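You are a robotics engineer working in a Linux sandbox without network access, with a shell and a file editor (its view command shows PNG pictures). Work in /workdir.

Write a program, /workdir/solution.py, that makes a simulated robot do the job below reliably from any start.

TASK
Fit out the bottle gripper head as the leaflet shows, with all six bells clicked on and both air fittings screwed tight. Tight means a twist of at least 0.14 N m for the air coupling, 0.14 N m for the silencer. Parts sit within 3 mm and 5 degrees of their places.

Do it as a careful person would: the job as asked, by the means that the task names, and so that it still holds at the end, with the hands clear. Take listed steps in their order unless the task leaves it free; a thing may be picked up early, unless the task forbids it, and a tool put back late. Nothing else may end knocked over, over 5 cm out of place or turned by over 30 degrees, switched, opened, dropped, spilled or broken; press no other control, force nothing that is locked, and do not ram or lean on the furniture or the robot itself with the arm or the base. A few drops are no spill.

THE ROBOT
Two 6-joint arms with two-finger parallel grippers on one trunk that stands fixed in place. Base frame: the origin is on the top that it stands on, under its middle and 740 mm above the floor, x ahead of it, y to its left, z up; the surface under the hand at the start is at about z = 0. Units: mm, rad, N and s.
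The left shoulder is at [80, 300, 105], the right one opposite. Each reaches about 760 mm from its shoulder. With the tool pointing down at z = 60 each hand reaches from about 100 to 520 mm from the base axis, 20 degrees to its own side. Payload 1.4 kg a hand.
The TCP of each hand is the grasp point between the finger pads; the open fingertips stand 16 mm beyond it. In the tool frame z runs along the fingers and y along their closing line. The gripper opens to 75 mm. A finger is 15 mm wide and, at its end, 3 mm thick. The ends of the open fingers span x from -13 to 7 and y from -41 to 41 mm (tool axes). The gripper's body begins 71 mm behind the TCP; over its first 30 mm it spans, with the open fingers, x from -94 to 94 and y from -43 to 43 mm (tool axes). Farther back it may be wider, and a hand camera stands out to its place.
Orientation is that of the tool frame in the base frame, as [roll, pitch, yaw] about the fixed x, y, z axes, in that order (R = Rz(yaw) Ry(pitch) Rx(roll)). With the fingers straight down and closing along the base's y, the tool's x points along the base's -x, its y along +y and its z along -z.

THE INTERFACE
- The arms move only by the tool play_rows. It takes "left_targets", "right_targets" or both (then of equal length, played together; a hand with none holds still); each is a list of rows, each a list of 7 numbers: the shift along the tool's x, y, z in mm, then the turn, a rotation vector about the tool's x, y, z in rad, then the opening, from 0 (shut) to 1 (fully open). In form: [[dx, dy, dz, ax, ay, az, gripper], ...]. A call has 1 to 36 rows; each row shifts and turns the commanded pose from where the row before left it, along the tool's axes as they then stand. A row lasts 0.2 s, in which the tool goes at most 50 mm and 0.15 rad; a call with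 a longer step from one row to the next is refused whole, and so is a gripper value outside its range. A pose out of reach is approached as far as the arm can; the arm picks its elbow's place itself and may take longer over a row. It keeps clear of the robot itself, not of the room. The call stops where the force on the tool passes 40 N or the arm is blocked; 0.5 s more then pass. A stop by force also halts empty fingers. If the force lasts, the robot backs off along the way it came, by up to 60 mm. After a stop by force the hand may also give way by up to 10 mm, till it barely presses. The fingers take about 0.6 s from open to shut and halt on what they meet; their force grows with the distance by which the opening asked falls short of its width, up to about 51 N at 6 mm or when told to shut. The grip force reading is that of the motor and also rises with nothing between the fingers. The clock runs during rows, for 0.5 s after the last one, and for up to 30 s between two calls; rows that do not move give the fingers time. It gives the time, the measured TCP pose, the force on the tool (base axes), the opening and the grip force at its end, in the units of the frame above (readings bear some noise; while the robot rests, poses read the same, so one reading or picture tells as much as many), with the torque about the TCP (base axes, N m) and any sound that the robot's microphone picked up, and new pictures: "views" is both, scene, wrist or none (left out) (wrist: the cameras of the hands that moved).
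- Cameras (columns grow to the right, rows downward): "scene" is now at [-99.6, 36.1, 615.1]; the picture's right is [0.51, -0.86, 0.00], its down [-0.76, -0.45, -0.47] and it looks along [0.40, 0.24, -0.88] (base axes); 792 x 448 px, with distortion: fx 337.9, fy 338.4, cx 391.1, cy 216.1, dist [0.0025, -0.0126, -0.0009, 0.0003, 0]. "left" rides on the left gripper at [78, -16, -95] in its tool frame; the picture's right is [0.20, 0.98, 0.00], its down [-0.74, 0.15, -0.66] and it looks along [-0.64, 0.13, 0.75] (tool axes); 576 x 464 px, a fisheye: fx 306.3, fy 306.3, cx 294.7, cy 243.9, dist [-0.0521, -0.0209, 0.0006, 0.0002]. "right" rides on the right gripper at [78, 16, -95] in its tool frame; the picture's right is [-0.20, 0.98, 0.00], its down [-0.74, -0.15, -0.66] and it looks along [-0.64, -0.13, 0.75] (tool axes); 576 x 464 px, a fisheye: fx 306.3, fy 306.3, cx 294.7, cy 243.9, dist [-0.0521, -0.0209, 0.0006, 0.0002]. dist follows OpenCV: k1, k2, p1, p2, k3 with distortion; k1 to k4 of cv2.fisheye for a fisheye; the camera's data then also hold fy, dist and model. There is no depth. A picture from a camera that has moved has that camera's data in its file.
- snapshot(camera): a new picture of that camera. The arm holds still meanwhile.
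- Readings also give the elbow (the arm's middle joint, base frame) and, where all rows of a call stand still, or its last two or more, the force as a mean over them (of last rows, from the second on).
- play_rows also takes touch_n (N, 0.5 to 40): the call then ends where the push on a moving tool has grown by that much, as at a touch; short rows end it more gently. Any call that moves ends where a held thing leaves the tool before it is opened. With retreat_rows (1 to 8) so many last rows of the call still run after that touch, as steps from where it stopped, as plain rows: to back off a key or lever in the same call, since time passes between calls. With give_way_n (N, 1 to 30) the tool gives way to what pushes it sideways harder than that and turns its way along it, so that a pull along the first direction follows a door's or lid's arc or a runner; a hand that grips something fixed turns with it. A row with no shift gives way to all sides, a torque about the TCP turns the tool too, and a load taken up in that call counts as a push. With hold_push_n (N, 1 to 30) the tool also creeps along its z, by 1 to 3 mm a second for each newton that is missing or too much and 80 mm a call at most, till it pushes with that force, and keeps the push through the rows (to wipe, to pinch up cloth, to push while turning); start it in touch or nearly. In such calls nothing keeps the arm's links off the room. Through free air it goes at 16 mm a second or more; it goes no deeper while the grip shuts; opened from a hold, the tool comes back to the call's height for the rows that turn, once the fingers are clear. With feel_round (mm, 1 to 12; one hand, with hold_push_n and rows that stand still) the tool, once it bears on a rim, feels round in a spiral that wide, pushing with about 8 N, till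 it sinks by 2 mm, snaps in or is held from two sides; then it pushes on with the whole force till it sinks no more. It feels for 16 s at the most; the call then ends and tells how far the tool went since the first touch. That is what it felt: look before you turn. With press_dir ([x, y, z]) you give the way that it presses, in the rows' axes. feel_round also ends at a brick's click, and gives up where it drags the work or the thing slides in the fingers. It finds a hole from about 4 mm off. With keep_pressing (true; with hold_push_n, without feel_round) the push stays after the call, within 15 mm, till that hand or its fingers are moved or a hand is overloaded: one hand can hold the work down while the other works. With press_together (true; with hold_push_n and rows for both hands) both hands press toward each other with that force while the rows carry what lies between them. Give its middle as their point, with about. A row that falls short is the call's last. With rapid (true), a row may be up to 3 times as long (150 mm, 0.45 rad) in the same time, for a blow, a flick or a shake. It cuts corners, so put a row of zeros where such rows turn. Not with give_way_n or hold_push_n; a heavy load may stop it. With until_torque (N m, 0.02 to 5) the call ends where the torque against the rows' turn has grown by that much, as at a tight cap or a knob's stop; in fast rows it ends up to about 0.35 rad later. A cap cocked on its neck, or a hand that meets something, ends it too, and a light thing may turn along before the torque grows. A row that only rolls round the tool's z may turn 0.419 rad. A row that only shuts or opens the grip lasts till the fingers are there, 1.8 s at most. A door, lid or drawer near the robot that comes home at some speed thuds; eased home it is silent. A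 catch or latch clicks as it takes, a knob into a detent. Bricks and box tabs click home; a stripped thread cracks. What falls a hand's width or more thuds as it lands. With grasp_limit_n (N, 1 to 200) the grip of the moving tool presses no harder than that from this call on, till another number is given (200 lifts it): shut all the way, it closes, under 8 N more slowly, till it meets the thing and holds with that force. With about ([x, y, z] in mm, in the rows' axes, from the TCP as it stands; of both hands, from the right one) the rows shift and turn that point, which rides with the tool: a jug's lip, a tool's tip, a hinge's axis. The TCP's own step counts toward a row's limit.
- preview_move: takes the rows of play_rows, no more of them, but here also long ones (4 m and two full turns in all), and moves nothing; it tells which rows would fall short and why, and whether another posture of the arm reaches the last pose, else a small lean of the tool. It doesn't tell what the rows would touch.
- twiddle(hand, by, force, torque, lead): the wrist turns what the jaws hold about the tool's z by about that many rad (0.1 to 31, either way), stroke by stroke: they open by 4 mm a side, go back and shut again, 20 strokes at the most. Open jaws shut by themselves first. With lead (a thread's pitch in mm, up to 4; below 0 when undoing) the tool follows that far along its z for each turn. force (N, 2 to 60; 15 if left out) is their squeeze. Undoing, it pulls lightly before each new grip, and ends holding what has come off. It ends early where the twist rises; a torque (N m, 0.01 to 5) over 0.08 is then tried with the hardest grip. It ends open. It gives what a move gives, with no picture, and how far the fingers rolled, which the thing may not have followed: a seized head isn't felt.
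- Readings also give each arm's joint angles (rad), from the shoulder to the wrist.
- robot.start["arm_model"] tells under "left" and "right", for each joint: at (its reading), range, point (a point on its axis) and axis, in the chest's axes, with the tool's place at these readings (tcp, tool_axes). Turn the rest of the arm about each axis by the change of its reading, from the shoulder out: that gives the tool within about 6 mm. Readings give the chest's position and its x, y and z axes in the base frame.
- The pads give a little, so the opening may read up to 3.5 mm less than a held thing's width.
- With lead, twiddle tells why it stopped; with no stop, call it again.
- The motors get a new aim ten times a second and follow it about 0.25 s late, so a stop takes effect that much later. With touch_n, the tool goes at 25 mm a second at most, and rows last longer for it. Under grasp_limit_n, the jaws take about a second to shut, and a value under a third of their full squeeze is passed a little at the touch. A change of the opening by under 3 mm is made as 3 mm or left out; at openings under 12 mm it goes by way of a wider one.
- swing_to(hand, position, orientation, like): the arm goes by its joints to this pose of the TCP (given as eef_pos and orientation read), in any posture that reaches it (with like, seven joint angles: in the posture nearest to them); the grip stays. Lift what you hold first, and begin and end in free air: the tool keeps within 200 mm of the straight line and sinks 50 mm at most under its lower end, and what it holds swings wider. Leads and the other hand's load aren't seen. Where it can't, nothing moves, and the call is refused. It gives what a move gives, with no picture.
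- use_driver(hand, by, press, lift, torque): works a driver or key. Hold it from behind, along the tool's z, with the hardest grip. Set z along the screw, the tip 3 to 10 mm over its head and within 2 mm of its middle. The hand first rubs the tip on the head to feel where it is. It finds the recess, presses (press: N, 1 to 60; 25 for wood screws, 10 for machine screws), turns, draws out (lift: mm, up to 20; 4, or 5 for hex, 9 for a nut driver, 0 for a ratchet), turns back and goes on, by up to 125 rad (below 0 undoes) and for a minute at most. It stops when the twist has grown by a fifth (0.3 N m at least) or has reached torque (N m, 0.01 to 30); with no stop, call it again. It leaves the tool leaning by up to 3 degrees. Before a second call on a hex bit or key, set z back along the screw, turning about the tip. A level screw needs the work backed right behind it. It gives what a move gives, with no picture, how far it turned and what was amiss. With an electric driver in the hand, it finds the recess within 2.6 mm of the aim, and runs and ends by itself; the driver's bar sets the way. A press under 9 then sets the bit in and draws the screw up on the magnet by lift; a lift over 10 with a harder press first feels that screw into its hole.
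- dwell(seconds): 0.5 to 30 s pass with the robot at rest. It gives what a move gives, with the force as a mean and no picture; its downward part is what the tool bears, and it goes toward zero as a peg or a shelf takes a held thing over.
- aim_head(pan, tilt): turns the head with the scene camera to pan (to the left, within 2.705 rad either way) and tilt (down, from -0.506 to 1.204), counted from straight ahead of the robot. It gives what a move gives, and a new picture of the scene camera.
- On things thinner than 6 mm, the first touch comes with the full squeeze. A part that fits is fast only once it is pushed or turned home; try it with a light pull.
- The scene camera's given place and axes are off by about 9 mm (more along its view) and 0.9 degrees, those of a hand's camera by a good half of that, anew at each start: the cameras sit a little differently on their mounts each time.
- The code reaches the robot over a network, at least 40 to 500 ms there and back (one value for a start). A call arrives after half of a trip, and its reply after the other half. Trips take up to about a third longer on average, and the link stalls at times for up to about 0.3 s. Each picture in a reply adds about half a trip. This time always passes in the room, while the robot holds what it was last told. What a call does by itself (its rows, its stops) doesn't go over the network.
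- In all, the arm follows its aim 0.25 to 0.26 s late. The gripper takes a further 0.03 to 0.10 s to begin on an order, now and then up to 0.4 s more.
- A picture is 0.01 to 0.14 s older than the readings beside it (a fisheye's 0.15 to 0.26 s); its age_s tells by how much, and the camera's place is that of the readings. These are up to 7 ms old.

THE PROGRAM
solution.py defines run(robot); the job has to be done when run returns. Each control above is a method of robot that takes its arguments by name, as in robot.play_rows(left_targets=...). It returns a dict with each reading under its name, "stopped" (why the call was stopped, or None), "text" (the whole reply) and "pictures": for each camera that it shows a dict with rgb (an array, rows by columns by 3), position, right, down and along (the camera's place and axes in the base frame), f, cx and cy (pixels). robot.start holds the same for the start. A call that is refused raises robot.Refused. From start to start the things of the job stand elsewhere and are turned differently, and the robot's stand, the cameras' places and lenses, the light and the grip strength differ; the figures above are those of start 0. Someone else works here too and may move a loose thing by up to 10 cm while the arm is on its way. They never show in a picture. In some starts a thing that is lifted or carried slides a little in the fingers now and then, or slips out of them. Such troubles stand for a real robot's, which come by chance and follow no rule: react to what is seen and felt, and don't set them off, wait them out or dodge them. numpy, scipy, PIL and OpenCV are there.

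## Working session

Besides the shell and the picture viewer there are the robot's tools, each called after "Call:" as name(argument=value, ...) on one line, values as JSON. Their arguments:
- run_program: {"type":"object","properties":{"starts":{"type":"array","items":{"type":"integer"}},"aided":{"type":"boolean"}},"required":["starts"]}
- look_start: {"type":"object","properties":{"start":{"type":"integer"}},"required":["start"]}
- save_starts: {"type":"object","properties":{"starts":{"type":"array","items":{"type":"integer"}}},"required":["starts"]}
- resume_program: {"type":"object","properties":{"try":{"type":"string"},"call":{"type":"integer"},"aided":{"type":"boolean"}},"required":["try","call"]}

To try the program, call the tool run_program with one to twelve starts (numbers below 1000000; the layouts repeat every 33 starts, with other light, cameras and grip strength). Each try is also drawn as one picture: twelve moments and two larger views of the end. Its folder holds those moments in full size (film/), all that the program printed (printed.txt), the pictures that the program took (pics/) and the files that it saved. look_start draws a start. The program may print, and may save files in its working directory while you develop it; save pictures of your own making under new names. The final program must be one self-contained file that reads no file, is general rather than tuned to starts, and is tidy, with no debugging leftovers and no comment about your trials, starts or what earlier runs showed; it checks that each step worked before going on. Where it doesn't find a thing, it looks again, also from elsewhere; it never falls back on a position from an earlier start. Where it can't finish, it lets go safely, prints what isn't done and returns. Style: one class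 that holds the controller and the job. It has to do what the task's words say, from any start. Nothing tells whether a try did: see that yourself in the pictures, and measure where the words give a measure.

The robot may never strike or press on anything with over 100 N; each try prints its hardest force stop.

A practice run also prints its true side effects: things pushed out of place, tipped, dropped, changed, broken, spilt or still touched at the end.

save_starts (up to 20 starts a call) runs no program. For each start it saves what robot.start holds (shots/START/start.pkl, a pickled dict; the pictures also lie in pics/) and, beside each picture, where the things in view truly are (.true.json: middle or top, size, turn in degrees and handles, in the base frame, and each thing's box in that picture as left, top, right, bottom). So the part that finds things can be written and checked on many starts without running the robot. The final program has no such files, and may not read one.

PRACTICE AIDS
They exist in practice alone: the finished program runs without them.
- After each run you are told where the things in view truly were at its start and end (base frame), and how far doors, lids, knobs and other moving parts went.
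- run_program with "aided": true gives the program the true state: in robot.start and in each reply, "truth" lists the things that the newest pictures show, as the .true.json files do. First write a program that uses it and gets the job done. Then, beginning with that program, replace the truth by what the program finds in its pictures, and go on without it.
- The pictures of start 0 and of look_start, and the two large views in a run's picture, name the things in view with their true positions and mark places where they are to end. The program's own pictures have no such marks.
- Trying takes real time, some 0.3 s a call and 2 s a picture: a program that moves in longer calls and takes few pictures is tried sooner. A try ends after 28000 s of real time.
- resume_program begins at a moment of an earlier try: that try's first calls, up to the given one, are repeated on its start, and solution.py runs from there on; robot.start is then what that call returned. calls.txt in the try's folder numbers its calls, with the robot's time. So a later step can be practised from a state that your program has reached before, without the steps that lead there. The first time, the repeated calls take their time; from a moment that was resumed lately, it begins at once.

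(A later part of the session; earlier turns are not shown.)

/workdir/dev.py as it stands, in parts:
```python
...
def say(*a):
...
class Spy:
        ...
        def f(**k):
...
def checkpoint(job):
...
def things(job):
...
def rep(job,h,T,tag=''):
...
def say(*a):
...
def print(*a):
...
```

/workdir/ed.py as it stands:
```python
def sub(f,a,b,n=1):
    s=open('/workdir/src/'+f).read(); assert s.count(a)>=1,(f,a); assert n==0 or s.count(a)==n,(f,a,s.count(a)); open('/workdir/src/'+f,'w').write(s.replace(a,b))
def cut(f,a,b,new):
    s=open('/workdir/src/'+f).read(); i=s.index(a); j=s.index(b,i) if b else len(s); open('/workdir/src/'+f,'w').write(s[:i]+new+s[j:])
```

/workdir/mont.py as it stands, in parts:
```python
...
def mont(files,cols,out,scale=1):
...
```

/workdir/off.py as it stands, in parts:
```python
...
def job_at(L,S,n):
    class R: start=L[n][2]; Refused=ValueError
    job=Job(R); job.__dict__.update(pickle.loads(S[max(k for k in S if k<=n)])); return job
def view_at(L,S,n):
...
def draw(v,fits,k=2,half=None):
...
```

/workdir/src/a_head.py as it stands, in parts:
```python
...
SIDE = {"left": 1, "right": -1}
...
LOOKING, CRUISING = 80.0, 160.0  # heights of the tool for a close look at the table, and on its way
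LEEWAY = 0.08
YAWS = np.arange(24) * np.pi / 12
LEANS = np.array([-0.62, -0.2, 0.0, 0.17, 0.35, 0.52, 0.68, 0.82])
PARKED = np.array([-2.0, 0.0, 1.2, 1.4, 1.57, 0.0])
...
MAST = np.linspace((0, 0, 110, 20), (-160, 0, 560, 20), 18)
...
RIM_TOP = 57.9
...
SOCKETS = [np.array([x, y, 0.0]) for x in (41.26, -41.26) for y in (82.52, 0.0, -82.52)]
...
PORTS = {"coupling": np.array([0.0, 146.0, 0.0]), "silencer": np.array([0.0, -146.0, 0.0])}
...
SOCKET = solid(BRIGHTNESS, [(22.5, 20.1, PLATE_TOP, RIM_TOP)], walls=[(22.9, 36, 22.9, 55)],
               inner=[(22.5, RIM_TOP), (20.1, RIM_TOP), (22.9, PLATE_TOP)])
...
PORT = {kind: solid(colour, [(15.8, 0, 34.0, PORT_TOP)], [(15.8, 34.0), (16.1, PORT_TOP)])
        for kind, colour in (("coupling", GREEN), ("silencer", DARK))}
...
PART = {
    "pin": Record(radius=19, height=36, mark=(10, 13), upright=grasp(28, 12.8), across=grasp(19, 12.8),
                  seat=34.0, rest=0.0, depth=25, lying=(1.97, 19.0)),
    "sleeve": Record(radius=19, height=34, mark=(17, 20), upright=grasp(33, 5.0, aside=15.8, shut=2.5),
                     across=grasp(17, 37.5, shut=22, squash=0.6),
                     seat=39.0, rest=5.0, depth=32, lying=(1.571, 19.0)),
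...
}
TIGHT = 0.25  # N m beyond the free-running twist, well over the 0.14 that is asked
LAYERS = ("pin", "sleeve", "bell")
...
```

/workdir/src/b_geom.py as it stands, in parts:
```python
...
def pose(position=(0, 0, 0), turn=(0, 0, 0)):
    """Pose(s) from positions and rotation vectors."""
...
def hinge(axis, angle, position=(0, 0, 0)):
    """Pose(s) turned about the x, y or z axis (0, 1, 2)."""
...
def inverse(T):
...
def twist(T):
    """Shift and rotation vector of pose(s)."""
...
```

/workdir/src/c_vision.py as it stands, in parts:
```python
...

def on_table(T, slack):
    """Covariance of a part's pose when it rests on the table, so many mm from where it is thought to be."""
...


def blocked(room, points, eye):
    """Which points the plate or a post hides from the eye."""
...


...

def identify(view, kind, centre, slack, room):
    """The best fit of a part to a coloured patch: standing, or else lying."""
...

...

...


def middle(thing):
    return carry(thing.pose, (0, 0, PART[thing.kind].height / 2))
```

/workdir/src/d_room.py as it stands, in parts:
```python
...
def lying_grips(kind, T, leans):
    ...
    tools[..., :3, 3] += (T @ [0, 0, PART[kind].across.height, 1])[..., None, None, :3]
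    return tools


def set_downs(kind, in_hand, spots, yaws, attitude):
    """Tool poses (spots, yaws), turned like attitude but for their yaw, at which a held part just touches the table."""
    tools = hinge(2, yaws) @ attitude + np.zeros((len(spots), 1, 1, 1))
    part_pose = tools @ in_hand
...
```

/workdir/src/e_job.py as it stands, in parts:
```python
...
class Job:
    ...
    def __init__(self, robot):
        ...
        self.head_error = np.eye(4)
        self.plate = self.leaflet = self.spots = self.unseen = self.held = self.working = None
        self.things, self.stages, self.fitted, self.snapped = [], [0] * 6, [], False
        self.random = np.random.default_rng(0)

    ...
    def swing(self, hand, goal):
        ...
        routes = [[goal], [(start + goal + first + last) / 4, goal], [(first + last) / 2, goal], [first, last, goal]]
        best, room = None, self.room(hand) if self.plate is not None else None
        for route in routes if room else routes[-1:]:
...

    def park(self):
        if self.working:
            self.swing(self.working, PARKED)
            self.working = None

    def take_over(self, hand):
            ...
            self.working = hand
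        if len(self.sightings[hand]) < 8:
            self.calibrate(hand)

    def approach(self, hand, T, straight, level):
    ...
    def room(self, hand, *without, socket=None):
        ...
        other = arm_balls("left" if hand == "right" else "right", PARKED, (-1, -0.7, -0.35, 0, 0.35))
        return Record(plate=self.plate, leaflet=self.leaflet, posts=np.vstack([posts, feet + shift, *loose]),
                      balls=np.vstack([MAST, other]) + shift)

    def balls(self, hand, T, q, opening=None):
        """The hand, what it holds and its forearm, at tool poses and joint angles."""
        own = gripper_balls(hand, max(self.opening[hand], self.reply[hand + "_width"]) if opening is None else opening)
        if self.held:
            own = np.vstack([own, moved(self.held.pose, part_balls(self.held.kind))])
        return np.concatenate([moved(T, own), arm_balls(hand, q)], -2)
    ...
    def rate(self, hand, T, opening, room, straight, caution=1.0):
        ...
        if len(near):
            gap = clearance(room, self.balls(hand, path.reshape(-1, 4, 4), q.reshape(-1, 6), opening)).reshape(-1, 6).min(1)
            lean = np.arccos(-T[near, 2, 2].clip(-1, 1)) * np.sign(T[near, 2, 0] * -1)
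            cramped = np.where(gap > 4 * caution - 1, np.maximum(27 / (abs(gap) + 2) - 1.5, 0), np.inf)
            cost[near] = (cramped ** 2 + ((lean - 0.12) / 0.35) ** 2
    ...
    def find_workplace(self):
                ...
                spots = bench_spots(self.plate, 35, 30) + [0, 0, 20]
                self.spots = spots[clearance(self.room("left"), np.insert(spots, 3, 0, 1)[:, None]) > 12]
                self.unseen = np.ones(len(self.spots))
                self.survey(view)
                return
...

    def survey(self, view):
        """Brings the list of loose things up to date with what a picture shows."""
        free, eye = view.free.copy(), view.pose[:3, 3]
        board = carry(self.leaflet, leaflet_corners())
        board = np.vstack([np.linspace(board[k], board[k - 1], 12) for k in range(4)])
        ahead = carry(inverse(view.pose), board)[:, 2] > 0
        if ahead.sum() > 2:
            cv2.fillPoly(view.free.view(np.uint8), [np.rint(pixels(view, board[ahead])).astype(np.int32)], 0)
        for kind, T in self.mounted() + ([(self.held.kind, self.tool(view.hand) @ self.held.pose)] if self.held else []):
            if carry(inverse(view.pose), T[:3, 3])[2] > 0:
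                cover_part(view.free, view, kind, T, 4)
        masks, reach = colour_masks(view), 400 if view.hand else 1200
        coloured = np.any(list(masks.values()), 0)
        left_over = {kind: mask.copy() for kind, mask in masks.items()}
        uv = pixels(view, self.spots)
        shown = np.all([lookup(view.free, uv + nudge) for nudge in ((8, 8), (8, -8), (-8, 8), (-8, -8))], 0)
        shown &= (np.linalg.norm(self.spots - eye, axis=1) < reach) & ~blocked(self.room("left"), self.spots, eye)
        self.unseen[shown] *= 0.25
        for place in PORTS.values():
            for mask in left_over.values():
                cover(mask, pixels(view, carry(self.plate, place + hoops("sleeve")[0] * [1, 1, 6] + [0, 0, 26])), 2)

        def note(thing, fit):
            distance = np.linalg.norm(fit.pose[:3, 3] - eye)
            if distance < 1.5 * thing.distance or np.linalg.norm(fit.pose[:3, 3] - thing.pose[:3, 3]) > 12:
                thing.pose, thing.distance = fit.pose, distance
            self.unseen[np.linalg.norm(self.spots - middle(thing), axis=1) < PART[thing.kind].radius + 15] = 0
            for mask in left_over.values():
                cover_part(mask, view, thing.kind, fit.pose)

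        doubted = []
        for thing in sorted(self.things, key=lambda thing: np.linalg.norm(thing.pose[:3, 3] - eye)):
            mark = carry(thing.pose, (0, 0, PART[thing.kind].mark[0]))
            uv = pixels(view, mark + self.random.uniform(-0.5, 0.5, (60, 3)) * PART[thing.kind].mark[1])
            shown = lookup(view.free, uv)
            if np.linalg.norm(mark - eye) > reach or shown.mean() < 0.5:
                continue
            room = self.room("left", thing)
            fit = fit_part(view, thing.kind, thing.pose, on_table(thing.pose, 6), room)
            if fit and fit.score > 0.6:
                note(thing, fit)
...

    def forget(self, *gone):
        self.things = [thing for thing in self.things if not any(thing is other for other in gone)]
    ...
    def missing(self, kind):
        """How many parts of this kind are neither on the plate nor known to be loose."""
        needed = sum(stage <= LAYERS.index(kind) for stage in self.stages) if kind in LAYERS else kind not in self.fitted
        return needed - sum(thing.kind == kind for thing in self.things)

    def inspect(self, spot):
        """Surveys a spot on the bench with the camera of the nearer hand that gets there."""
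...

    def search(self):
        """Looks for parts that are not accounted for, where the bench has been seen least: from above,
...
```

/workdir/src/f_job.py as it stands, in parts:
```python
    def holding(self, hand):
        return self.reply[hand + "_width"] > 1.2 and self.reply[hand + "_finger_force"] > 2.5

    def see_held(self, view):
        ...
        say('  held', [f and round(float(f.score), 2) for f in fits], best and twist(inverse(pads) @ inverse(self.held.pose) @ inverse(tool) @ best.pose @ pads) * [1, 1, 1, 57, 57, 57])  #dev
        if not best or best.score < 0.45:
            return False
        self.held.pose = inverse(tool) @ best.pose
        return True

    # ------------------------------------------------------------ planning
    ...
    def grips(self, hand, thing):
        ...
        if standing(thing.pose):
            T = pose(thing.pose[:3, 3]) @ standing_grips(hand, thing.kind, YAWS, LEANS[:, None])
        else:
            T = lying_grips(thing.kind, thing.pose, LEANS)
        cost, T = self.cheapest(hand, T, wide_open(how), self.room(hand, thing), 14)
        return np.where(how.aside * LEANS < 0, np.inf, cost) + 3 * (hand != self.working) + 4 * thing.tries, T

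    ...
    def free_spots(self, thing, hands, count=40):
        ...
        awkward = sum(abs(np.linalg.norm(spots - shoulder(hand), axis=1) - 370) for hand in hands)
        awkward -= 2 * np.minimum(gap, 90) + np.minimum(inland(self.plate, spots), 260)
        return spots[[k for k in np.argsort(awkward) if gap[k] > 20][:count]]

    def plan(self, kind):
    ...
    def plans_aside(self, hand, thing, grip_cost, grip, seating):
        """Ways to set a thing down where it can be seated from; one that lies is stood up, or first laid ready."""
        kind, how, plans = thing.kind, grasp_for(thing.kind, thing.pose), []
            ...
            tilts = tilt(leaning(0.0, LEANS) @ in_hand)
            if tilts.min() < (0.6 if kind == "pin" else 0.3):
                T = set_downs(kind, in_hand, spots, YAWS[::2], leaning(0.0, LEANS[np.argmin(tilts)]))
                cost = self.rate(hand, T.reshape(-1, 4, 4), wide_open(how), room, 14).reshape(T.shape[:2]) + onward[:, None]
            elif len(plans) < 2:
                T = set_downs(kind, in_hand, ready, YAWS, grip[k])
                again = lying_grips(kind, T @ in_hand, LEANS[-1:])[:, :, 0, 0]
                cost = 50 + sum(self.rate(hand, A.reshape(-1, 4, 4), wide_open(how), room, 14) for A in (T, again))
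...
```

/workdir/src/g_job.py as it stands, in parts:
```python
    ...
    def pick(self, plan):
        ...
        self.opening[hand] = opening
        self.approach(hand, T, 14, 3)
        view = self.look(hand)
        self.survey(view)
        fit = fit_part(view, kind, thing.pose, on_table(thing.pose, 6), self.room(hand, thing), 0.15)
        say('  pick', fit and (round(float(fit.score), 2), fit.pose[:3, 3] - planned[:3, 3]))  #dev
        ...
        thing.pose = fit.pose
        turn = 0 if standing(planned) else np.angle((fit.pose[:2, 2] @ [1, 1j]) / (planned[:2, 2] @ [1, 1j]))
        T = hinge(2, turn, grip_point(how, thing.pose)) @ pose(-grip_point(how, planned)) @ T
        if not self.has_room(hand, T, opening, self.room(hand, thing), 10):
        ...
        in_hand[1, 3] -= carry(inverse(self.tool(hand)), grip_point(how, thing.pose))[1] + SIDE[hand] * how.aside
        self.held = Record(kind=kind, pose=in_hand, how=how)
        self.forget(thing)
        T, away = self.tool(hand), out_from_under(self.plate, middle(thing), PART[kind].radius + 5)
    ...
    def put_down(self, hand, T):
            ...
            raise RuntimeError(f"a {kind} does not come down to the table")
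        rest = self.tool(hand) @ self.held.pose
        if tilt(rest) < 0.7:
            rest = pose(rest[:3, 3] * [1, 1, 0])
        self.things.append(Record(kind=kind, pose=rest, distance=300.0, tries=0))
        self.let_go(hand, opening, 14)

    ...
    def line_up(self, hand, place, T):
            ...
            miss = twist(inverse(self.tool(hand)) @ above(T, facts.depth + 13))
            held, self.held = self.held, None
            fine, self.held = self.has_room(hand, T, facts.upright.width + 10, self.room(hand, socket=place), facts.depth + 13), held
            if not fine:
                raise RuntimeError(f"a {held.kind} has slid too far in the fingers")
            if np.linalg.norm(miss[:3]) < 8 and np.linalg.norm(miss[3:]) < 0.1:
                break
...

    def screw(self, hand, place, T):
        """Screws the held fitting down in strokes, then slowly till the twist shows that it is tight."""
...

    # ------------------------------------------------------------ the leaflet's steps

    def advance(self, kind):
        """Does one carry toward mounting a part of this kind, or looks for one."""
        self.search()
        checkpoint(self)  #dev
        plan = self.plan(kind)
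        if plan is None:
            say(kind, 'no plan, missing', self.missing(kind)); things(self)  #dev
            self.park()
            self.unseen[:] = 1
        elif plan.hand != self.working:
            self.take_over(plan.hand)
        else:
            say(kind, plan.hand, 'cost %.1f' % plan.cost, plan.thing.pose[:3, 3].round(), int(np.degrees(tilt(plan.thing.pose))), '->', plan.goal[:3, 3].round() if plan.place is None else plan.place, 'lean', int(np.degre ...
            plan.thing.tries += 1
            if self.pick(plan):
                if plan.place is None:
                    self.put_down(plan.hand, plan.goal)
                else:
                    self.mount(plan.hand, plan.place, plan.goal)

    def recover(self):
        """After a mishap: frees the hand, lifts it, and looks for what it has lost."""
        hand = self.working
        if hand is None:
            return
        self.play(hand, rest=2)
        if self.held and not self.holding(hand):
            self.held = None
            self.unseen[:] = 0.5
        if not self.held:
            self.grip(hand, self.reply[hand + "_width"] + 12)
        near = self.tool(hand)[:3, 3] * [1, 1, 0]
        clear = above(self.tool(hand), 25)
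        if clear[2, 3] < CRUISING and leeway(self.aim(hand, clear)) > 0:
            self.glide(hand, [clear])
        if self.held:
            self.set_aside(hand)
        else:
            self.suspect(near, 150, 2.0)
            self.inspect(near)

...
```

```bash
cd /workdir && cp -r src src_bak5 && cat > /tmp/e.py <<'E'
from ed import *
sub('a_head.py','aside=15.8, shut=2.5','aside=15.8, shut=2.0')
sub('a_head.py','''TIGHT = 0.25''','''BELL_GROOVES = 39.5, 4.0  # the height of two grooves near a bell's funnel, and their spacing
TIGHT = 0.25''')
cut('c_vision.py','def on_table(','def blocked(','''def at_rest(kind, T):
    """The pose that a part settles in on the table: standing, lying, or a bell also on its head."""
    on_head = kind == "bell" and tilt(T) > 2.4
    lean, height = (0, 0) if tilt(T) < 0.7 else (np.pi, PART[kind].height) if on_head else PART[kind].lying
    return hinge(2, np.arctan2(T[1, 2], T[0, 2]), T[:3, 3] * [1, 1, 0]) @ hinge(1, lean, (0, 0, height))


def whereabouts(kind, T, slack):
    """Covariance of a part's pose that is known to so many mm; one that rests on the table stays flat on it."""
    rest = at_rest(kind, T)
    if abs(T[2, 3] - rest[2, 3]) > 7 or abs(tilt(T) - tilt(rest)) > 0.08:
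        return seen_from(pose((0, 0, PART[kind].mark[0])), spread(slack, [1.5 * slack, 1.5 * slack, 1]))
    return seen_from(inverse(T) @ pose(T[:3, 3]), spread([slack, slack, 1.5], [0.5, 0.5, 10]))


''')
cut('c_vision.py','def identify(','def middle(','''def over_patch(view, kind, centre, T):
    """A pose shifted on its level till the part's coloured mark shows at a pixel."""
    mark = carry(T, (0, 0, PART[kind].mark[0]))
    return pose(ground(view, centre, mark[2])[0] - mark) @ T


def best_fit(view, kind, guesses, count, slack, room):
    """The best fit of a part, starting from those few of many poses that agree most with the picture."""
    model, to_camera, trials = part_model(kind), inverse(view.pose), []
    nudges = np.array([(u, v) for u in range(-6, 7, 2) for v in range(-6, 7, 2)])[:, None]
    for T in guesses:
        uv, normal, colour, _ = imaged(view, model, to_camera @ T)
        if len(uv) > 20:
            trials.append((agreement(view, uv + nudges, normal, colour, 2.5).max(), T))
    trials.sort(key=lambda trial: -trial[0])
    fits = [fit_part(view, kind, T, whereabouts(kind, T, slack), room) for _, T in trials[:count]]
    return max(filter(None, fits), key=lambda fit: fit.score, default=None)


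def identify(view, kind, centre, slack, room):
    """The best fit of a part on the table to a coloured patch: standing, or else lying."""
    upright = best_fit(view, kind, [over_patch(view, kind, centre, np.eye(4))], 1, slack, room)
    if upright and upright.score > 0.8 and kind in LAYERS:
        return upright
    lean, height = PART[kind].lying
    guesses = hinge(2, np.arange(16) * np.pi / 8) @ hinge(1, lean, (0, 0, height))
    lying = best_fit(view, kind, [over_patch(view, kind, centre, T) for T in guesses], 3, slack, room)
    if lying and kind in LAYERS:
        lying.score -= 0.12
    return max(filter(None, [upright, lying]), key=lambda fit: fit.score, default=None)


def tumbled(view, kind, centre, room):
    """The best fit of a part at any tilt and height to a coloured patch."""
    turns = [hinge(2, yaw) @ hinge(1, lean) for lean in np.linspace(0, np.pi, 7)
             for yaw in np.linspace(0, 2 * np.pi, int(11.5 * np.sin(lean)) + 1, endpoint=False)]
    guesses = [above(turn @ pose((0, 0, -PART[kind].mark[0])), height) for turn in turns for height in (28, 52, 76, 100)]
    return best_fit(view, kind, [over_patch(view, kind, centre, T) for T in guesses], 8, 8, room)


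def right_way_up(view, kind, T):
    """A part's pose, turned end over end if it is a bell whose grooves show at the wrong end."""
    eye, (level, spacing), height = inverse(T) @ view.pose[:, 3], BELL_GROOVES, PART[kind].height
    if kind != "bell" or np.hypot(eye[0], eye[1]) < 50:
        return T
    a, z = np.arctan2(eye[1], eye[0]) + np.linspace(-0.8, 0.8, 40), np.linspace(-5.5, 5.5, 45)
    window, ripples = (1 - (z / 5.5) ** 2) ** 2, []
    for band in level, height - level:
        side = np.stack(np.broadcast_arrays(26.6 * np.cos(a), 26.6 * np.sin(a), band + z[:, None]), -1)
        shade = cv2.remap(view.rgb, pixels(view, carry(T, side)).astype(np.float32), None, cv2.INTER_CUBIC)
        shade = cv2.blur(np.log(shade[..., :2].sum(-1).clip(1)), (7, 1))
        shade = shade - np.vander(z, 3) @ np.polyfit(z, shade, 2, w=np.sqrt(window))
        ripples.append(np.median(abs(window * np.exp(2j * np.pi * z / spacing) @ shade)) / window.sum())
    say('  grooves', np.array(ripples) * 1000)  #dev
    return T @ hinge(0, np.pi, (0, 0, height)) if ripples[1] > max(3 * ripples[0], 0.003) else T


''')
# room
sub('d_room.py','''    return tools




def errand''','''    return tools


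def errand''')
s=open('/workdir/src/d_room.py').read()
if not s.endswith('\n\n\n'): open('/workdir/src/d_room.py','w').write(s.rstrip('\n')+'\n\n\n')
# job
sub('e_job.py','''        self.plate = self.leaflet = self.spots = self.unseen = self.held = self.working = None
        self.things, self.stages, self.fitted, self.snapped = [], [0] * 6, [], False
''','''        self.plate = self.leaflet = self.spots = self.unseen = None
        self.working = self.held = self.last_taken = None
        self.calibrated, self.things, self.stages, self.fitted = [], [], [0] * 6, []
        self.snapped = self.troubled = False
''')
sub('e_job.py','''        if len(self.sightings[hand]) < 8:
            self.calibrate(hand)
''','''        if hand not in self.calibrated:
            self.calibrate(hand)
            self.calibrated.append(hand)
''')
sub('e_job.py','''        return Record(plate=self.plate, leaflet=self.leaflet, posts=np.vstack([posts, feet + shift, *loose]),
                      balls=np.vstack([MAST, other]) + shift)

    def balls(self, hand, T, q, opening=None):
        """The hand, what it holds and its forearm, at tool poses and joint angles."""
        own = gripper_balls(hand, max(self.opening[hand], self.reply[hand + "_width"]) if opening is None else opening)
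        if self.held:
''','''        return Record(plate=self.plate, leaflet=self.leaflet, posts=np.vstack([posts, feet + shift, *loose]),
                      balls=np.vstack([MAST, other]) + shift, socket=socket)

    def balls(self, hand, T, q, opening=None, loaded=True):
        """The hand, what it holds and its forearm, at tool poses and joint angles."""
        own = gripper_balls(hand, max(self.opening[hand], self.reply[hand + "_width"]) if opening is None else opening)
        if self.held and loaded:
''')
sub('e_job.py','''            gap = clearance(room, self.balls(hand, path.reshape(-1, 4, 4), q.reshape(-1, 6), opening)).reshape(-1, 6).min(1)
            lean = np.arccos(-T[near, 2, 2].clip(-1, 1)) * np.sign(T[near, 2, 0] * -1)
''','''            balls = self.balls(hand, path.reshape(-1, 4, 4), q.reshape(-1, 6), opening, room.socket is None)
            gap = clearance(room, balls).reshape(-1, 6).min(1)
            lean = np.arccos(-T[near, 2, 2].clip(-1, 1)) * np.sign(-T[near, 2, 0])
''')
sub('e_job.py','''                self.spots = spots[clearance(self.room("left"), np.insert(spots, 3, 0, 1)[:, None]) > 12]
''','''                spots = spots[clearance(self.room("left"), np.insert(spots, 3, 0, 1)[:, None]) > 12]
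                self.spots = np.vstack([spots, carry(self.plate, [(0, y, 70) for y in (-124, -41, 41, 124)])])
''')
cut('e_job.py','    def survey(','    def forget(','''    def survey(self, view):
        """Brings the list of loose things up to date with what a picture shows."""
        free, eye = view.free.copy(), view.pose[:3, 3]
        self.blank_out(view)
        view.patches, view.reach = colour_masks(view), 400 if view.hand else 1200
        coloured = np.any(list(view.patches.values()), 0)
        uv = pixels(view, self.spots)
        shown = np.all([lookup(view.free, uv + nudge) for nudge in product((8, -8), repeat=2)], 0)
        shown &= (np.linalg.norm(self.spots - eye, axis=1) < view.reach) & ~blocked(self.room("left"), self.spots, eye)
        self.unseen[shown] *= 0.25
        for place, mask in product(PORTS.values(), view.patches.values()):
            cover(mask, pixels(view, carry(self.plate, place + hoops("sleeve")[0] * [1, 1, 6] + [0, 0, 26])), 2)
        doubted = []
        for thing in sorted(self.things, key=lambda thing: np.linalg.norm(thing.pose[:3, 3] - eye)):
            height, radius = PART[thing.kind].mark
            mark = carry(thing.pose, (0, 0, height))
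            uv = pixels(view, mark + self.random.uniform(-0.5, 0.5, (60, 3)) * radius)
            shown, room = lookup(view.free, uv), self.room("left", thing)
            if np.linalg.norm(mark - eye) < view.reach and shown.mean() >= 0.5:
                fit = fit_part(view, thing.kind, thing.pose, whereabouts(thing.kind, thing.pose, 6), room)
                if fit and fit.score > 0.6:
                    self.note(view, thing, fit.pose)
                elif shown.all() and not blocked(room, mark[None], eye)[0]:
                    doubted.append((thing, mark, not lookup(coloured, uv).any()))
        for kind in "bell", "coupling", "sleeve", "pin", "silencer":
            for _ in range(2):
                if not sum(self.discover(view, kind, centre, area) for centre, area in blobs(view.patches[kind], 15)):
                    break
        for thing, mark, gone in doubted:
            if gone or self.missing(thing.kind) < 0:
                self.forget(thing)
                self.suspect(mark, 130)
        view.free = free

    def blank_out(self, view):
        """Takes the leaflet, the mounted parts and the held one out of a picture."""
        board = carry(self.leaflet, leaflet_corners())
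        board = np.vstack([np.linspace(board[k], board[k - 1], 12) for k in range(4)])
        ahead = carry(inverse(view.pose), board)[:, 2] > 0
        if ahead.sum() > 2:
            cv2.fillPoly(view.free.view(np.uint8), [np.rint(pixels(view, board[ahead])).astype(np.int32)], 0)
        held = [(self.held.kind, self.tool(self.working) @ self.held.pose)] if self.held else []
        for kind, T in self.mounted() + held:
            if carry(inverse(view.pose), T[:3, 3])[2] > 0:
                cover_part(view.free, view, kind, T, 4)

    def note(self, view, thing, T):
        """Takes in a sighting of a thing, unless it has been seen there from much closer."""
        distance = np.linalg.norm((T - view.pose)[:3, 3])
        if distance < 1.5 * thing.distance or np.linalg.norm((T - thing.pose)[:3, 3]) > 12:
            thing.pose, thing.distance = T, distance
        self.unseen[np.linalg.norm(self.spots - middle(thing), axis=1) < PART[thing.kind].radius + 15] = 0
        for mask in view.patches.values():
            cover_part(mask, view, thing.kind, T)

    def discover(self, view, kind, centre, area):
        """Tries a coloured patch for a part. One that has gone astray may also lie on the plate or lean on something."""
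        height, radius = PART[kind].mark
        mark, astray = ground(view, centre, height)[0], self.last_taken and self.missing(kind) > 0
        distance = np.linalg.norm(mark - view.pose[:3, 3])
        share = area / (np.pi * (view.focal[0] * radius / distance) ** 2)
        if not (distance < view.reach and 0.12 < share < 8 and inland(self.plate, mark) > 0):
            return False
        if over_plate(self.plate, mark) and not astray:
            return False
        twin = min(self.things, key=lambda thing: np.linalg.norm(middle(thing) - mark), default=None)
        room = self.room("left", twin if twin and twin.kind == kind else None)
        fit = share > 0.3 and identify(view, kind, centre, 5 + 0.4 * radius * max(share - 1, 0), room)
        if astray and view.hand and distance < 300 and not (fit and fit.score > 0.72):
            anyhow = tumbled(view, kind, centre, room)
            say('  tumbled', kind, fit and fit.score, anyhow and (anyhow.score, anyhow.pose[:3, 3], np.degrees(tilt(anyhow.pose))))  #dev
            fit = anyhow if anyhow and anyhow.score > max(0.72, fit.score + 0.2 if fit else 0) else fit
        if fit and fit.score > 0.62:
            new = Record(kind=kind, pose=fit.pose, distance=np.inf)
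            same = [thing for thing in self.things if thing.kind == kind and np.linalg.norm(middle(thing) - middle(new)) < 28]
            new.tries = max((thing.tries for thing in same), default=0)
            self.forget(*same)
            self.things.append(new)
            self.note(view, new, fit.pose)
            return True
        if self.missing(kind) > 0 and not (twin and np.linalg.norm(middle(twin) - mark) < 25):
            self.suspect(mark, 40, 2.0)
            self.suspect(ground(view, centre, 70)[0], 45, 2.0 * bool(astray))
        return False

''')
sub('e_job.py','''        """How many parts of this kind are neither on the plate nor known to be loose."""''','''        """How many parts of this kind are neither mounted, nor held, nor known to be loose."""''')
sub('e_job.py','''        return needed - sum(thing.kind == kind for thing in self.things)
''','''        return needed - sum(thing.kind == kind for thing in [*self.things, self.held] if thing)
''')
cut('e_job.py','    def inspect(','    def search(','''    def vantage(self, spot):
        """A picture of a spot, taken by the nearer hand that gets a free view of it."""
        hands = sorted(SIDE, key=lambda hand: np.linalg.norm(spot - shoulder(hand)) - 150 * (hand == self.working))
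        for hand, lowest in product(hands, (CRUISING - 5, 90)):
            q, distance = self.outlooks(hand, spot, 370, lowest)
            if len(q):
                self.take_over(hand)
                self.swing(hand, q[np.argmin(distance / 100 + abs(q[:, 5]) / 2 + abs(q[:, 4] - np.pi / 2))])
                return self.look(hand)

    def inspect(self, spot):
        view = self.vantage(spot)
        if view:
            self.survey(view)

''')
sub('f_job.py','''        return self.reply[hand + "_width"] > 1.2 and self.reply[hand + "_finger_force"] > 2.5
''','''        width = self.reply[hand + "_width"]
        return width > self.opening[hand] + 2 or width > 1.2 and self.reply[hand + "_finger_force"] > 2.5
''')
sub('f_job.py','''        if not best or best.score < 0.45:
            return False
        self.held.pose = inverse(tool) @ best.pose
        return True
''','''        if best and best.score >= 0.45:
            self.held.pose = inverse(tool) @ right_way_up(view, kind, best.pose)
''')
sub('f_job.py','''            T = pose(thing.pose[:3, 3]) @ standing_grips(hand, thing.kind, YAWS, LEANS[:, None])
        else:
''','''            T = pose(thing.pose[:3, 3]) @ standing_grips(hand, thing.kind, YAWS, LEANS[:, None])
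        elif tilt(thing.pose) > 2.8:
            T = pose(grip_point(how, thing.pose)) @ leaning(YAWS, LEANS[:, None])
        else:
''')
sub('f_job.py','''        awkward -= 2 * np.minimum(gap, 90) + np.minimum(inland(self.plate, spots), 260)
''','''        awkward -= 2 * np.minimum(gap, 90) + np.minimum(inland(self.plate, spots), 260)
        awkward -= 2 * np.minimum(np.linalg.norm(spots + [30, 0, 0], axis=1), 260)
''')
sub('f_job.py','''        """Ways to set a thing down where it can be seated from; one that lies is stood up, or first laid ready."""''','''        """Ways to set a thing down where it can be seated from; it is stood up if need be, or first laid ready for that."""''')
sub('f_job.py','''            if tilts.min() < (0.6 if kind == "pin" else 0.3):
                T = set_downs(kind, in_hand, spots, YAWS[::2], leaning(0.0, LEANS[np.argmin(tilts)]))
''','''            raising = leaning(0.0, LEANS[np.argmin(tilts)])
            if tilts.min() < (0.6 if kind == "pin" else 0.3):
                T = set_downs(kind, in_hand, spots, YAWS[::2], raising)
''')
sub('f_job.py','''            elif len(plans) < 2:
                T = set_downs(kind, in_hand, ready, YAWS, grip[k])
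''','''            elif len(plans) < 2 and tilts.min() < 2.1:
                T = set_downs(kind, in_hand, ready, YAWS, grip[k] if tilt(thing.pose) < 2.1 else raising)
''')
s=open('/workdir/src/f_job.py').read()
open('/workdir/src/f_job.py','w').write(s.rstrip('\n')+'\n\n')
# handling
cut('g_job.py','        self.approach(hand, T, 14, 3)\n        view = self.look(hand)\n        self.survey(view)\n        fit','        turn = 0 if','''        self.approach(hand, T, 14, 3 if T[2, 3] < 45 else 4)
        view = self.look(hand)
        self.survey(view)
        fit = fit_part(view, kind, thing.pose, whereabouts(kind, thing.pose, 6), self.room(hand, thing), 0.15)
        say('  pick', fit and (round(float(fit.score), 2), fit.pose[:3, 3] - planned[:3, 3]))  #dev
        if not fit or fit.score < 0.55:
            if thing.tries > 1:
                self.forget(thing)
                self.suspect(middle(thing), 60, 2.0)
            return False
        thing.pose = right_way_up(view, kind, fit.pose)
        if np.linalg.norm(thing.pose[:3, 3] - planned[:3, 3]) > 15:
            return False
''')
sub('g_job.py','''        turn = 0 if standing(planned) else np.angle((fit.pose[:2, 2] @ [1, 1j]) / (planned[:2, 2] @ [1, 1j]))
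''','''        turn = np.angle((thing.pose[:2, 2] @ [1, 1j]) / (planned[:2, 2] @ [1, 1j])) if np.sin(tilt(planned)) > 0.3 else 0
''')
sub('g_job.py','''        self.held = Record(kind=kind, pose=in_hand, how=how)
''','''        self.held = self.last_taken = Record(kind=kind, pose=in_hand, how=how)
''')
sub('g_job.py','''        rest = self.tool(hand) @ self.held.pose
        if tilt(rest) < 0.7:
            rest = pose(rest[:3, 3] * [1, 1, 0])
        self.things.append(Record(kind=kind, pose=rest, distance=300.0, tries=0))
''','''        self.things.append(Record(kind=kind, pose=at_rest(kind, self.tool(hand) @ self.held.pose), distance=300.0, tries=0))
''')
sub('g_job.py','''            held, self.held = self.held, None
            fine, self.held = self.has_room(hand, T, facts.upright.width + 10, self.room(hand, socket=place), facts.depth + 13), held
            if not fine:
                raise RuntimeError(f"a {held.kind} has slid too far in the fingers")
''','''            if not self.has_room(hand, T, facts.upright.width + 10, self.room(hand, socket=place), facts.depth + 13):
                raise RuntimeError(f"a {self.held.kind} lies amiss in the fingers")
''')
cut('g_job.py','    def screw(','    # ------------------------------------------------------------ the leaflet','''    def tighten(self, hand, poses, idle):
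        """Turns on through some poses, one at a time, till the twist shows that the fitting is tight."""
        twists = []
        for T in poses:
            if self.glide(hand, [T]):
                break
            twists.append(self.reply[hand + "_torque"][2] - idle)
            if sum(t > TIGHT for t in twists) >= 2:
                say('  twists', np.array(twists))  #dev
                return True
        say('  twists, all', np.array(twists))  #dev
        return sum(t > 0.7 * TIGHT for t in twists) >= 5

    def screw(self, hand, place, T):
        """Screws the held fitting down in strokes as long as there is room for, and tightens it when it turns stiffly."""
        axis, opening = (T @ self.held.pose)[:3, 3], self.held.how.width + 10
        self.held = None

        def turned(angles, height):
            return hinge(2, angles, axis + [0, 0, height]) @ pose(-axis) @ T

        angles = np.arange(-16, 17) * 0.132
        poses = turned(angles, 0)
        q = self.aim(hand, poses)
        free = leeway(q) > LEEWAY
        free[free] = clearance(self.room(hand, socket=place), self.balls(hand, poses[free], q[free], opening)) > 4
        last = max([-1, *np.flatnonzero(~free[:15])]) + 1
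        stroke = angles[last:min([last + 16, *np.flatnonzero(~free[17:]) + 17])][::-1]
        say('  stroke', stroke[0], stroke[-1])  #dev
        start, total, idle, stiff = 0.0, 0.0, [], False
        self.play(hand, [above(self.reading(hand), -3)])
        while total < 45:
            self.grip(hand, 0, 32 if stiff else 22)
            if stiff:
                steps = np.linspace(start, stroke[-1], 2 * len(stroke) - 1)[2:14]
                if self.tighten(hand, turned(steps, 0), np.clip(np.median(idle or [0.06]), 0, 0.15)):
                    break
                stiff = False
            else:
                stiff = self.glide(hand, turned(stroke[stroke < start], max(3.5 - 0.3 * total, -0.5)), until_torque=0.15)
                rep(self, hand, turned(stroke[-1], 0), 'stroke %.1f' % total)  #dev
                idle += [self.reply[hand + "_torque"][2]] * (not stiff)
                stiff = stiff or idle[-1] > 0.2
            end = twist(self.tool(hand) @ inverse(T))[5]
            total += max(start - end, 0.3)
            start, height = stroke[0], max(5 - 0.3 * total, 1)
            self.grip(hand, opening)
            self.move(hand, turned(np.r_[stroke[(stroke > end) & (stroke < start)][::-1], start], height))
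            self.settle(hand, turned(start, height), 1.5)
        self.let_go(hand, opening, 40)
        return total < 45

    def release(self, hand):
        """Lets go of a part in its socket; the fingers open wide only once they have room for it."""
        facts = PART[self.held.kind]
        self.let_go(hand, facts.upright.width + 8, 7)
        self.let_go(hand, facts.upright.width + (22 if facts.upright.aside else 10), facts.depth)
        return True

    def sits(self, view, kind, place):
        """Whether a picture shows a part in its place."""
        plate = self.see_plate(view)
        base = (self.plate if plate is None else plate) @ pose(place)
        seat = above(base, PART[kind].seat)
        if kind == "pin":
            blue, a = colour_masks(view)["pin"], np.arange(36) * np.pi / 18
            stem = pixels(view, carry(seat, [(0, 0, z) for z in range(24, 35)]))
            rim = pixels(view, carry(base, np.column_stack([22 * np.cos(a), 22 * np.sin(a), 0 * a + RIM_TOP])))
            say('  sits', lookup(blue, stem).mean(), lookup(blue, rim).mean())  #dev
            return lookup(blue, stem).mean() > 0.6 and lookup(blue, rim).mean() < 0.25
        screens = [(PORT.get(kind, SOCKET), np.array([0, 0, -PART[kind].seat]))]
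        fit = fit_part(view, kind, seat, spread([1, 1, 4], 1.5), screens=screens)
        say('  sits', fit and (round(float(fit.score), 2), twist(inverse(seat) @ fit.pose) * [1, 1, 1, 57, 57, 57]))  #dev
        return fit and fit.score > 0.5 and np.linalg.norm((fit.pose - seat)[:3, 3]) < 3 and tilt(fit.pose) < 0.09

    def sits_from_above(self, kind, place):
        view = self.vantage(carry(self.plate, place + [0, 0, 100]))
        return view and self.sits(view, kind, place)

    def tick_off(self, kind, place):
        """Counts a part as mounted."""
        if kind in PORTS:
            self.fitted.append(kind)
        else:
            self.stages[[socket is place for socket in SOCKETS].index(True)] += 1
        spot = carry(self.plate, place)
        self.forget(*(thing for thing in self.things if np.linalg.norm((middle(thing) - spot)[:2]) < 10))

    def mount(self, hand, place, T):
        """Puts the held part in its place, makes it fast and checks it."""
        kind, self.snapped = self.held.kind, False
        T = self.insert(hand, place, T)
        fast = self.screw(hand, place, T) if kind in PORTS else self.click(hand, T) if kind == "bell" else self.release(hand)
        if not (fast and (self.sits(self.look(hand), kind, place) or self.sits_from_above(kind, place))):
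            if not (fast and kind in PORTS):
                raise RuntimeError(f"a {kind} does not sit fast in its place")
            print(f"Not done for sure: the {kind} is tight, but is not seen to sit right.")
        self.tick_off(kind, place)

''')
cut('g_job.py','    def advance(',None,'''    def advance(self, kind):
        """Does one carry toward mounting a part of this kind, or looks for one; it may have dropped into its place."""
        self.search()
        checkpoint(self)  #dev
        plan = self.plan(kind)
        if plan is None:
            say(kind, 'no plan, missing', self.missing(kind)); things(self)  #dev
            for place in self.open_places(kind) if kind in ("pin", "sleeve") else ():
                if self.sits_from_above(kind, place):
                    self.tick_off(kind, place)
            self.park()
            self.unseen[:] = 1
        elif plan.hand != self.working or plan.hand not in self.calibrated:
            self.take_over(plan.hand)
        else:
            say(kind, plan.hand, 'cost %.1f' % plan.cost, plan.thing.pose[:3, 3].round(), int(np.degrees(tilt(plan.thing.pose))), '->', plan.goal[:3, 3].round() if plan.place is None else plan.place, 'lean', int(np.degrees(np.arccos(-plan.grip[2, 2]))), 't', self.reply['time'])  #dev
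            plan.thing.tries += 1
            if self.pick(plan):
                if plan.place is None:
                    self.put_down(plan.hand, plan.goal)
                else:
                    self.mount(plan.hand, plan.place, plan.goal)

    def recover(self):
        """After a mishap: lifts the hand clear, and sets down what it has or looks for what it has lost."""
        hand = self.working
        self.play(hand, rest=2)
        if self.held and not self.holding(hand):
            self.held = None
            self.unseen[:] = 0.5
        if not self.held:
            self.grip(hand, self.reply[hand + "_width"] + 12)
        near = self.tool(hand)[:3, 3] * [1, 1, 0]
        clear = above(self.tool(hand), 25)
        if clear[2, 3] < CRUISING and leeway(self.aim(hand, clear)) > 0:
            self.glide(hand, [clear])
        self.rise(hand)
        if not self.held and self.last_taken and self.grip(hand, self.last_taken.how.shut) > self.opening[hand] + 1.2:
            self.held = self.last_taken
        if self.held:
            self.set_aside(hand)
        else:
            self.grip(hand, 45)
            self.suspect(near, 150, 2.0)
            self.inspect(near)

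    def attempt(self, step, *arguments):
        """Does a step, after recovering from the last one if that went amiss."""
        try:
            if self.troubled and self.working:
                self.recover()
            self.troubled = False
            step(*arguments)
        except (RuntimeError, self.robot.Refused) as mishap:
            print("Trying again:", mishap)
            self.troubled = True

    def persist(self, step):
        """Tries a step till it goes well, a few times at most."""
        for _ in range(4):
            self.attempt(step)
            if not self.troubled:
                return True
        return False

    def fit_all(self, kind):
        """Mounts all parts of a kind; False if that fails time and again."""
        fruitless = 0
        while self.open_places(kind) and fruitless < 14:
            count = len(self.open_places(kind))
            self.attempt(self.advance, kind)
            fruitless = 0 if len(self.open_places(kind)) < count else fruitless + 1
        return not self.open_places(kind)

    def work(self):
        if self.persist(self.find_workplace):
            things(self)  #dev
            for kind in PART:
                if not self.fit_all(kind):
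                    break
            self.persist(self.park)
        undone = [kind for kind in PART if all(kind != other for other, _ in self.mounted()) or self.open_places(kind)]
        print("Not done: " + ", ".join(undone) if undone else "The head is fitted out.")


''')
E
PYTHONPATH=. python3 /tmp/e.py && grep -n "on_table\|^from\|^import" src/*.py; cat src/z_run.py
```

```text
src/a_head.py:7:from itertools import product
src/a_head.py:8:from types import SimpleNamespace as Record
src/a_head.py:10:import cv2
src/a_head.py:11:import numpy as np
src/a_head.py:12:from scipy.spatial.transform import Rotation


def run(robot):
    Job(robot).work()
```

```bash
cd /workdir && cat > /tmp/e.py <<'E'
from ed import *
cut('g_job.py','    def work(',None,'''    def work(self):
        undone = list(PART)
        if self.persist(self.find_workplace):
            things(self)  #dev
            while undone and self.fit_all(undone[0]):
                undone.pop(0)
            self.persist(self.park)
        print("Not done: " + ", ".join(undone) if undone else "The head is fitted out.")
''')
sub('g_job.py','if self.troubled and self.working:','if self.troubled and self.working and self.leaflet is not None:')
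sub('g_job.py','''        except (RuntimeError, self.robot.Refused) as mishap:
''','''        except (RuntimeError, ValueError, self.robot.Refused) as mishap:
            isinstance(mishap, ValueError) and say('!! ', _tb.format_exc())  #dev
''')
sub('e_job.py','self.room(hand) if self.plate is not None else None','None if self.leaflet is None else self.room(hand)')
sub('e_job.py','''        if self.working:
            self.swing(self.working, PARKED)
''','''        if self.working:
            self.swing(self.working, PARKED)
''')
E
PYTHONPATH=. python3 /tmp/e.py && sed -i 's/job=Job(R); job.__dict__.update(pickle.loads(S\[max(k for k in S if k<=n)\])); return job/job=Job(R); job.__dict__.update(pickle.loads(S[max(k for k in S if k<=n)])); return job/' off.py && cat > w3.py <<'E'
import os; os.environ['OMP_NUM_THREADS']=os.environ['OPENBLAS_NUM_THREADS']='1'
exec(open('off.py').read())
import time
L,S=load('018_start0')
ims=[]
for n,kind in ((378,'bell'),(420,'bell'),(424,'bell'),(420,'sleeve'),(378,'coupling')):
    job,v=view_at(L,S,n)
    if n==420: job.stages=[min(s,1) if kind=='sleeve' else min(s,2) for s in job.stages]
    job.things=[]
    fits=[]
    for c,area in sorted(blobs(colour_masks(v)[kind],100),key=lambda b:-b[1])[:2]:
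        t=time.time(); f=tumbled(v,kind,c,job.room('left')); 
        if f: print(n,kind,round(time.time()-t,1),round(f.score,2),carry(inverse(job.plate),f.pose[:3,3]),np.degrees(tilt(f.pose)),np.degrees(tilt(right_way_up(v,kind,f.pose)))); fits.append(f)
    ims.append(draw(v,fits,1))
mont(ims[:4],2,'/workdir/v/a.png')
E
rm -f v/a.png; python3 w3.py; (timeout 400 python3 p1.py 1 7 27 > /tmp/o1 & timeout 400 python3 p1.py 22 28 31 > /tmp/o2; wait); cat /tmp/o1 /tmp/o2
```

```text
378 bell 1.1 0.96 [-103.03  348.27   28.09] 90.26422689013611 90.26422689013611
378 bell 0.8 0.99 [-234.12  210.3     1.96] 0.4577241660036532 0.4577241660036532
420 bell 1.1 0.82 [-41.94 -82.89  46.54] 0.1387115111900548 0.1387115111900548
420 bell 0.8 0.98 [41.   -0.39 95.68] 179.14344774287216 0.8565522571278683
424 bell 1.1 0.9 [-150.52  358.12   29.57] 90.01718915427476 89.98281084572524
424 bell 1.0 1.0 [ 47.57 195.67  51.21] 179.93727930632832 0.06272069367168577
420 sleeve 0.7 0.92 [-42.02   0.17  72.78] 176.81881312887302 176.81881312887302
420 sleeve 0.5 0.37 [-34.    95.57  61.7 ] 79.02257195132788 79.02257195132788
378 coupling 1.1 0.87 [101.32 370.46  12.94] 89.06225337782317 89.06225337782317
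1 24 14 2.5 pir[551, -584]>[217, -606] l38 c6; ber[599, -23]>[242, -631] l46 c11
7 29 35 9.6 pir[674, -217]>[337, -461] l46 c9; pir[720, -156]>[407, -425] l51 c14; slr[623, -417]>[372, -461] l38 c5; slr[782, -416]>[425, -443] l64 c56; cor[226, 45]>[215, 26]ly l9 c58; sil[323, 290]>[240, 2]ly l29 c67
27 26 16 5.2 pir[586, -577]>[396, -479] l38 c6; pir[221, -256]>[296, -579] l18 c15; bel[225, 339]>[174, 96] l9 c3; sir[431, -161]>[382, -486]ly l0 c59
22 32 34 4.0 pir[658, -282]>[346, -459] l38 c6; pir[770, -180]>[399, -406] l60 c46; pir[709, -74]>[417, -389] l52 c16; slr[496, -463]>[470, -424]ly l9 c59; slr[470, -424]>[366, -437] l38 c10; slr[778, -282]>[435, -371] l59 c38; slr[735, -347]>[435, -371] l52 c13; slr[715, -448]>[435, -371] l51 c12; bel[-105, 16]>[190, -192] l46 c11; sil[298, 177]>[292, 150]ly l0 c59
28 26 14 1.2 slr[561, -187]>[291, -100] l20 c2; slr[636, -169]>[291, -100] l38 c8; col[409, 218]>[279, 593]ly l0 c59; sil[294, 463]>[328, 515]ly l0 c59
31 24 13 2.1 bel[218, 273]>[191, 74] l9 c4; cor[296, 21]>[375, -534]ly l0 c55
```

```bash
cd /workdir && cat > /tmp/e.py <<'E'
from ed import *
sub('c_vision.py','''    """The best fit of a part at any tilt and height to a coloured patch."""
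    turns = [hinge(2, yaw) @ hinge(1, lean) for lean in np.linspace(0, np.pi, 7)
''','''    """The best fit of a part at any tilt and height to a coloured patch; a tube's outline is the same end over end."""
    turns = [hinge(2, yaw) @ hinge(1, lean) for lean in np.arange(4 if kind in ("sleeve", "bell") else 7) * np.pi / 6
''')
E
PYTHONPATH=. python3 /tmp/e.py && python3 build.py cap=2200 most=8
```

```text
(no output)
```

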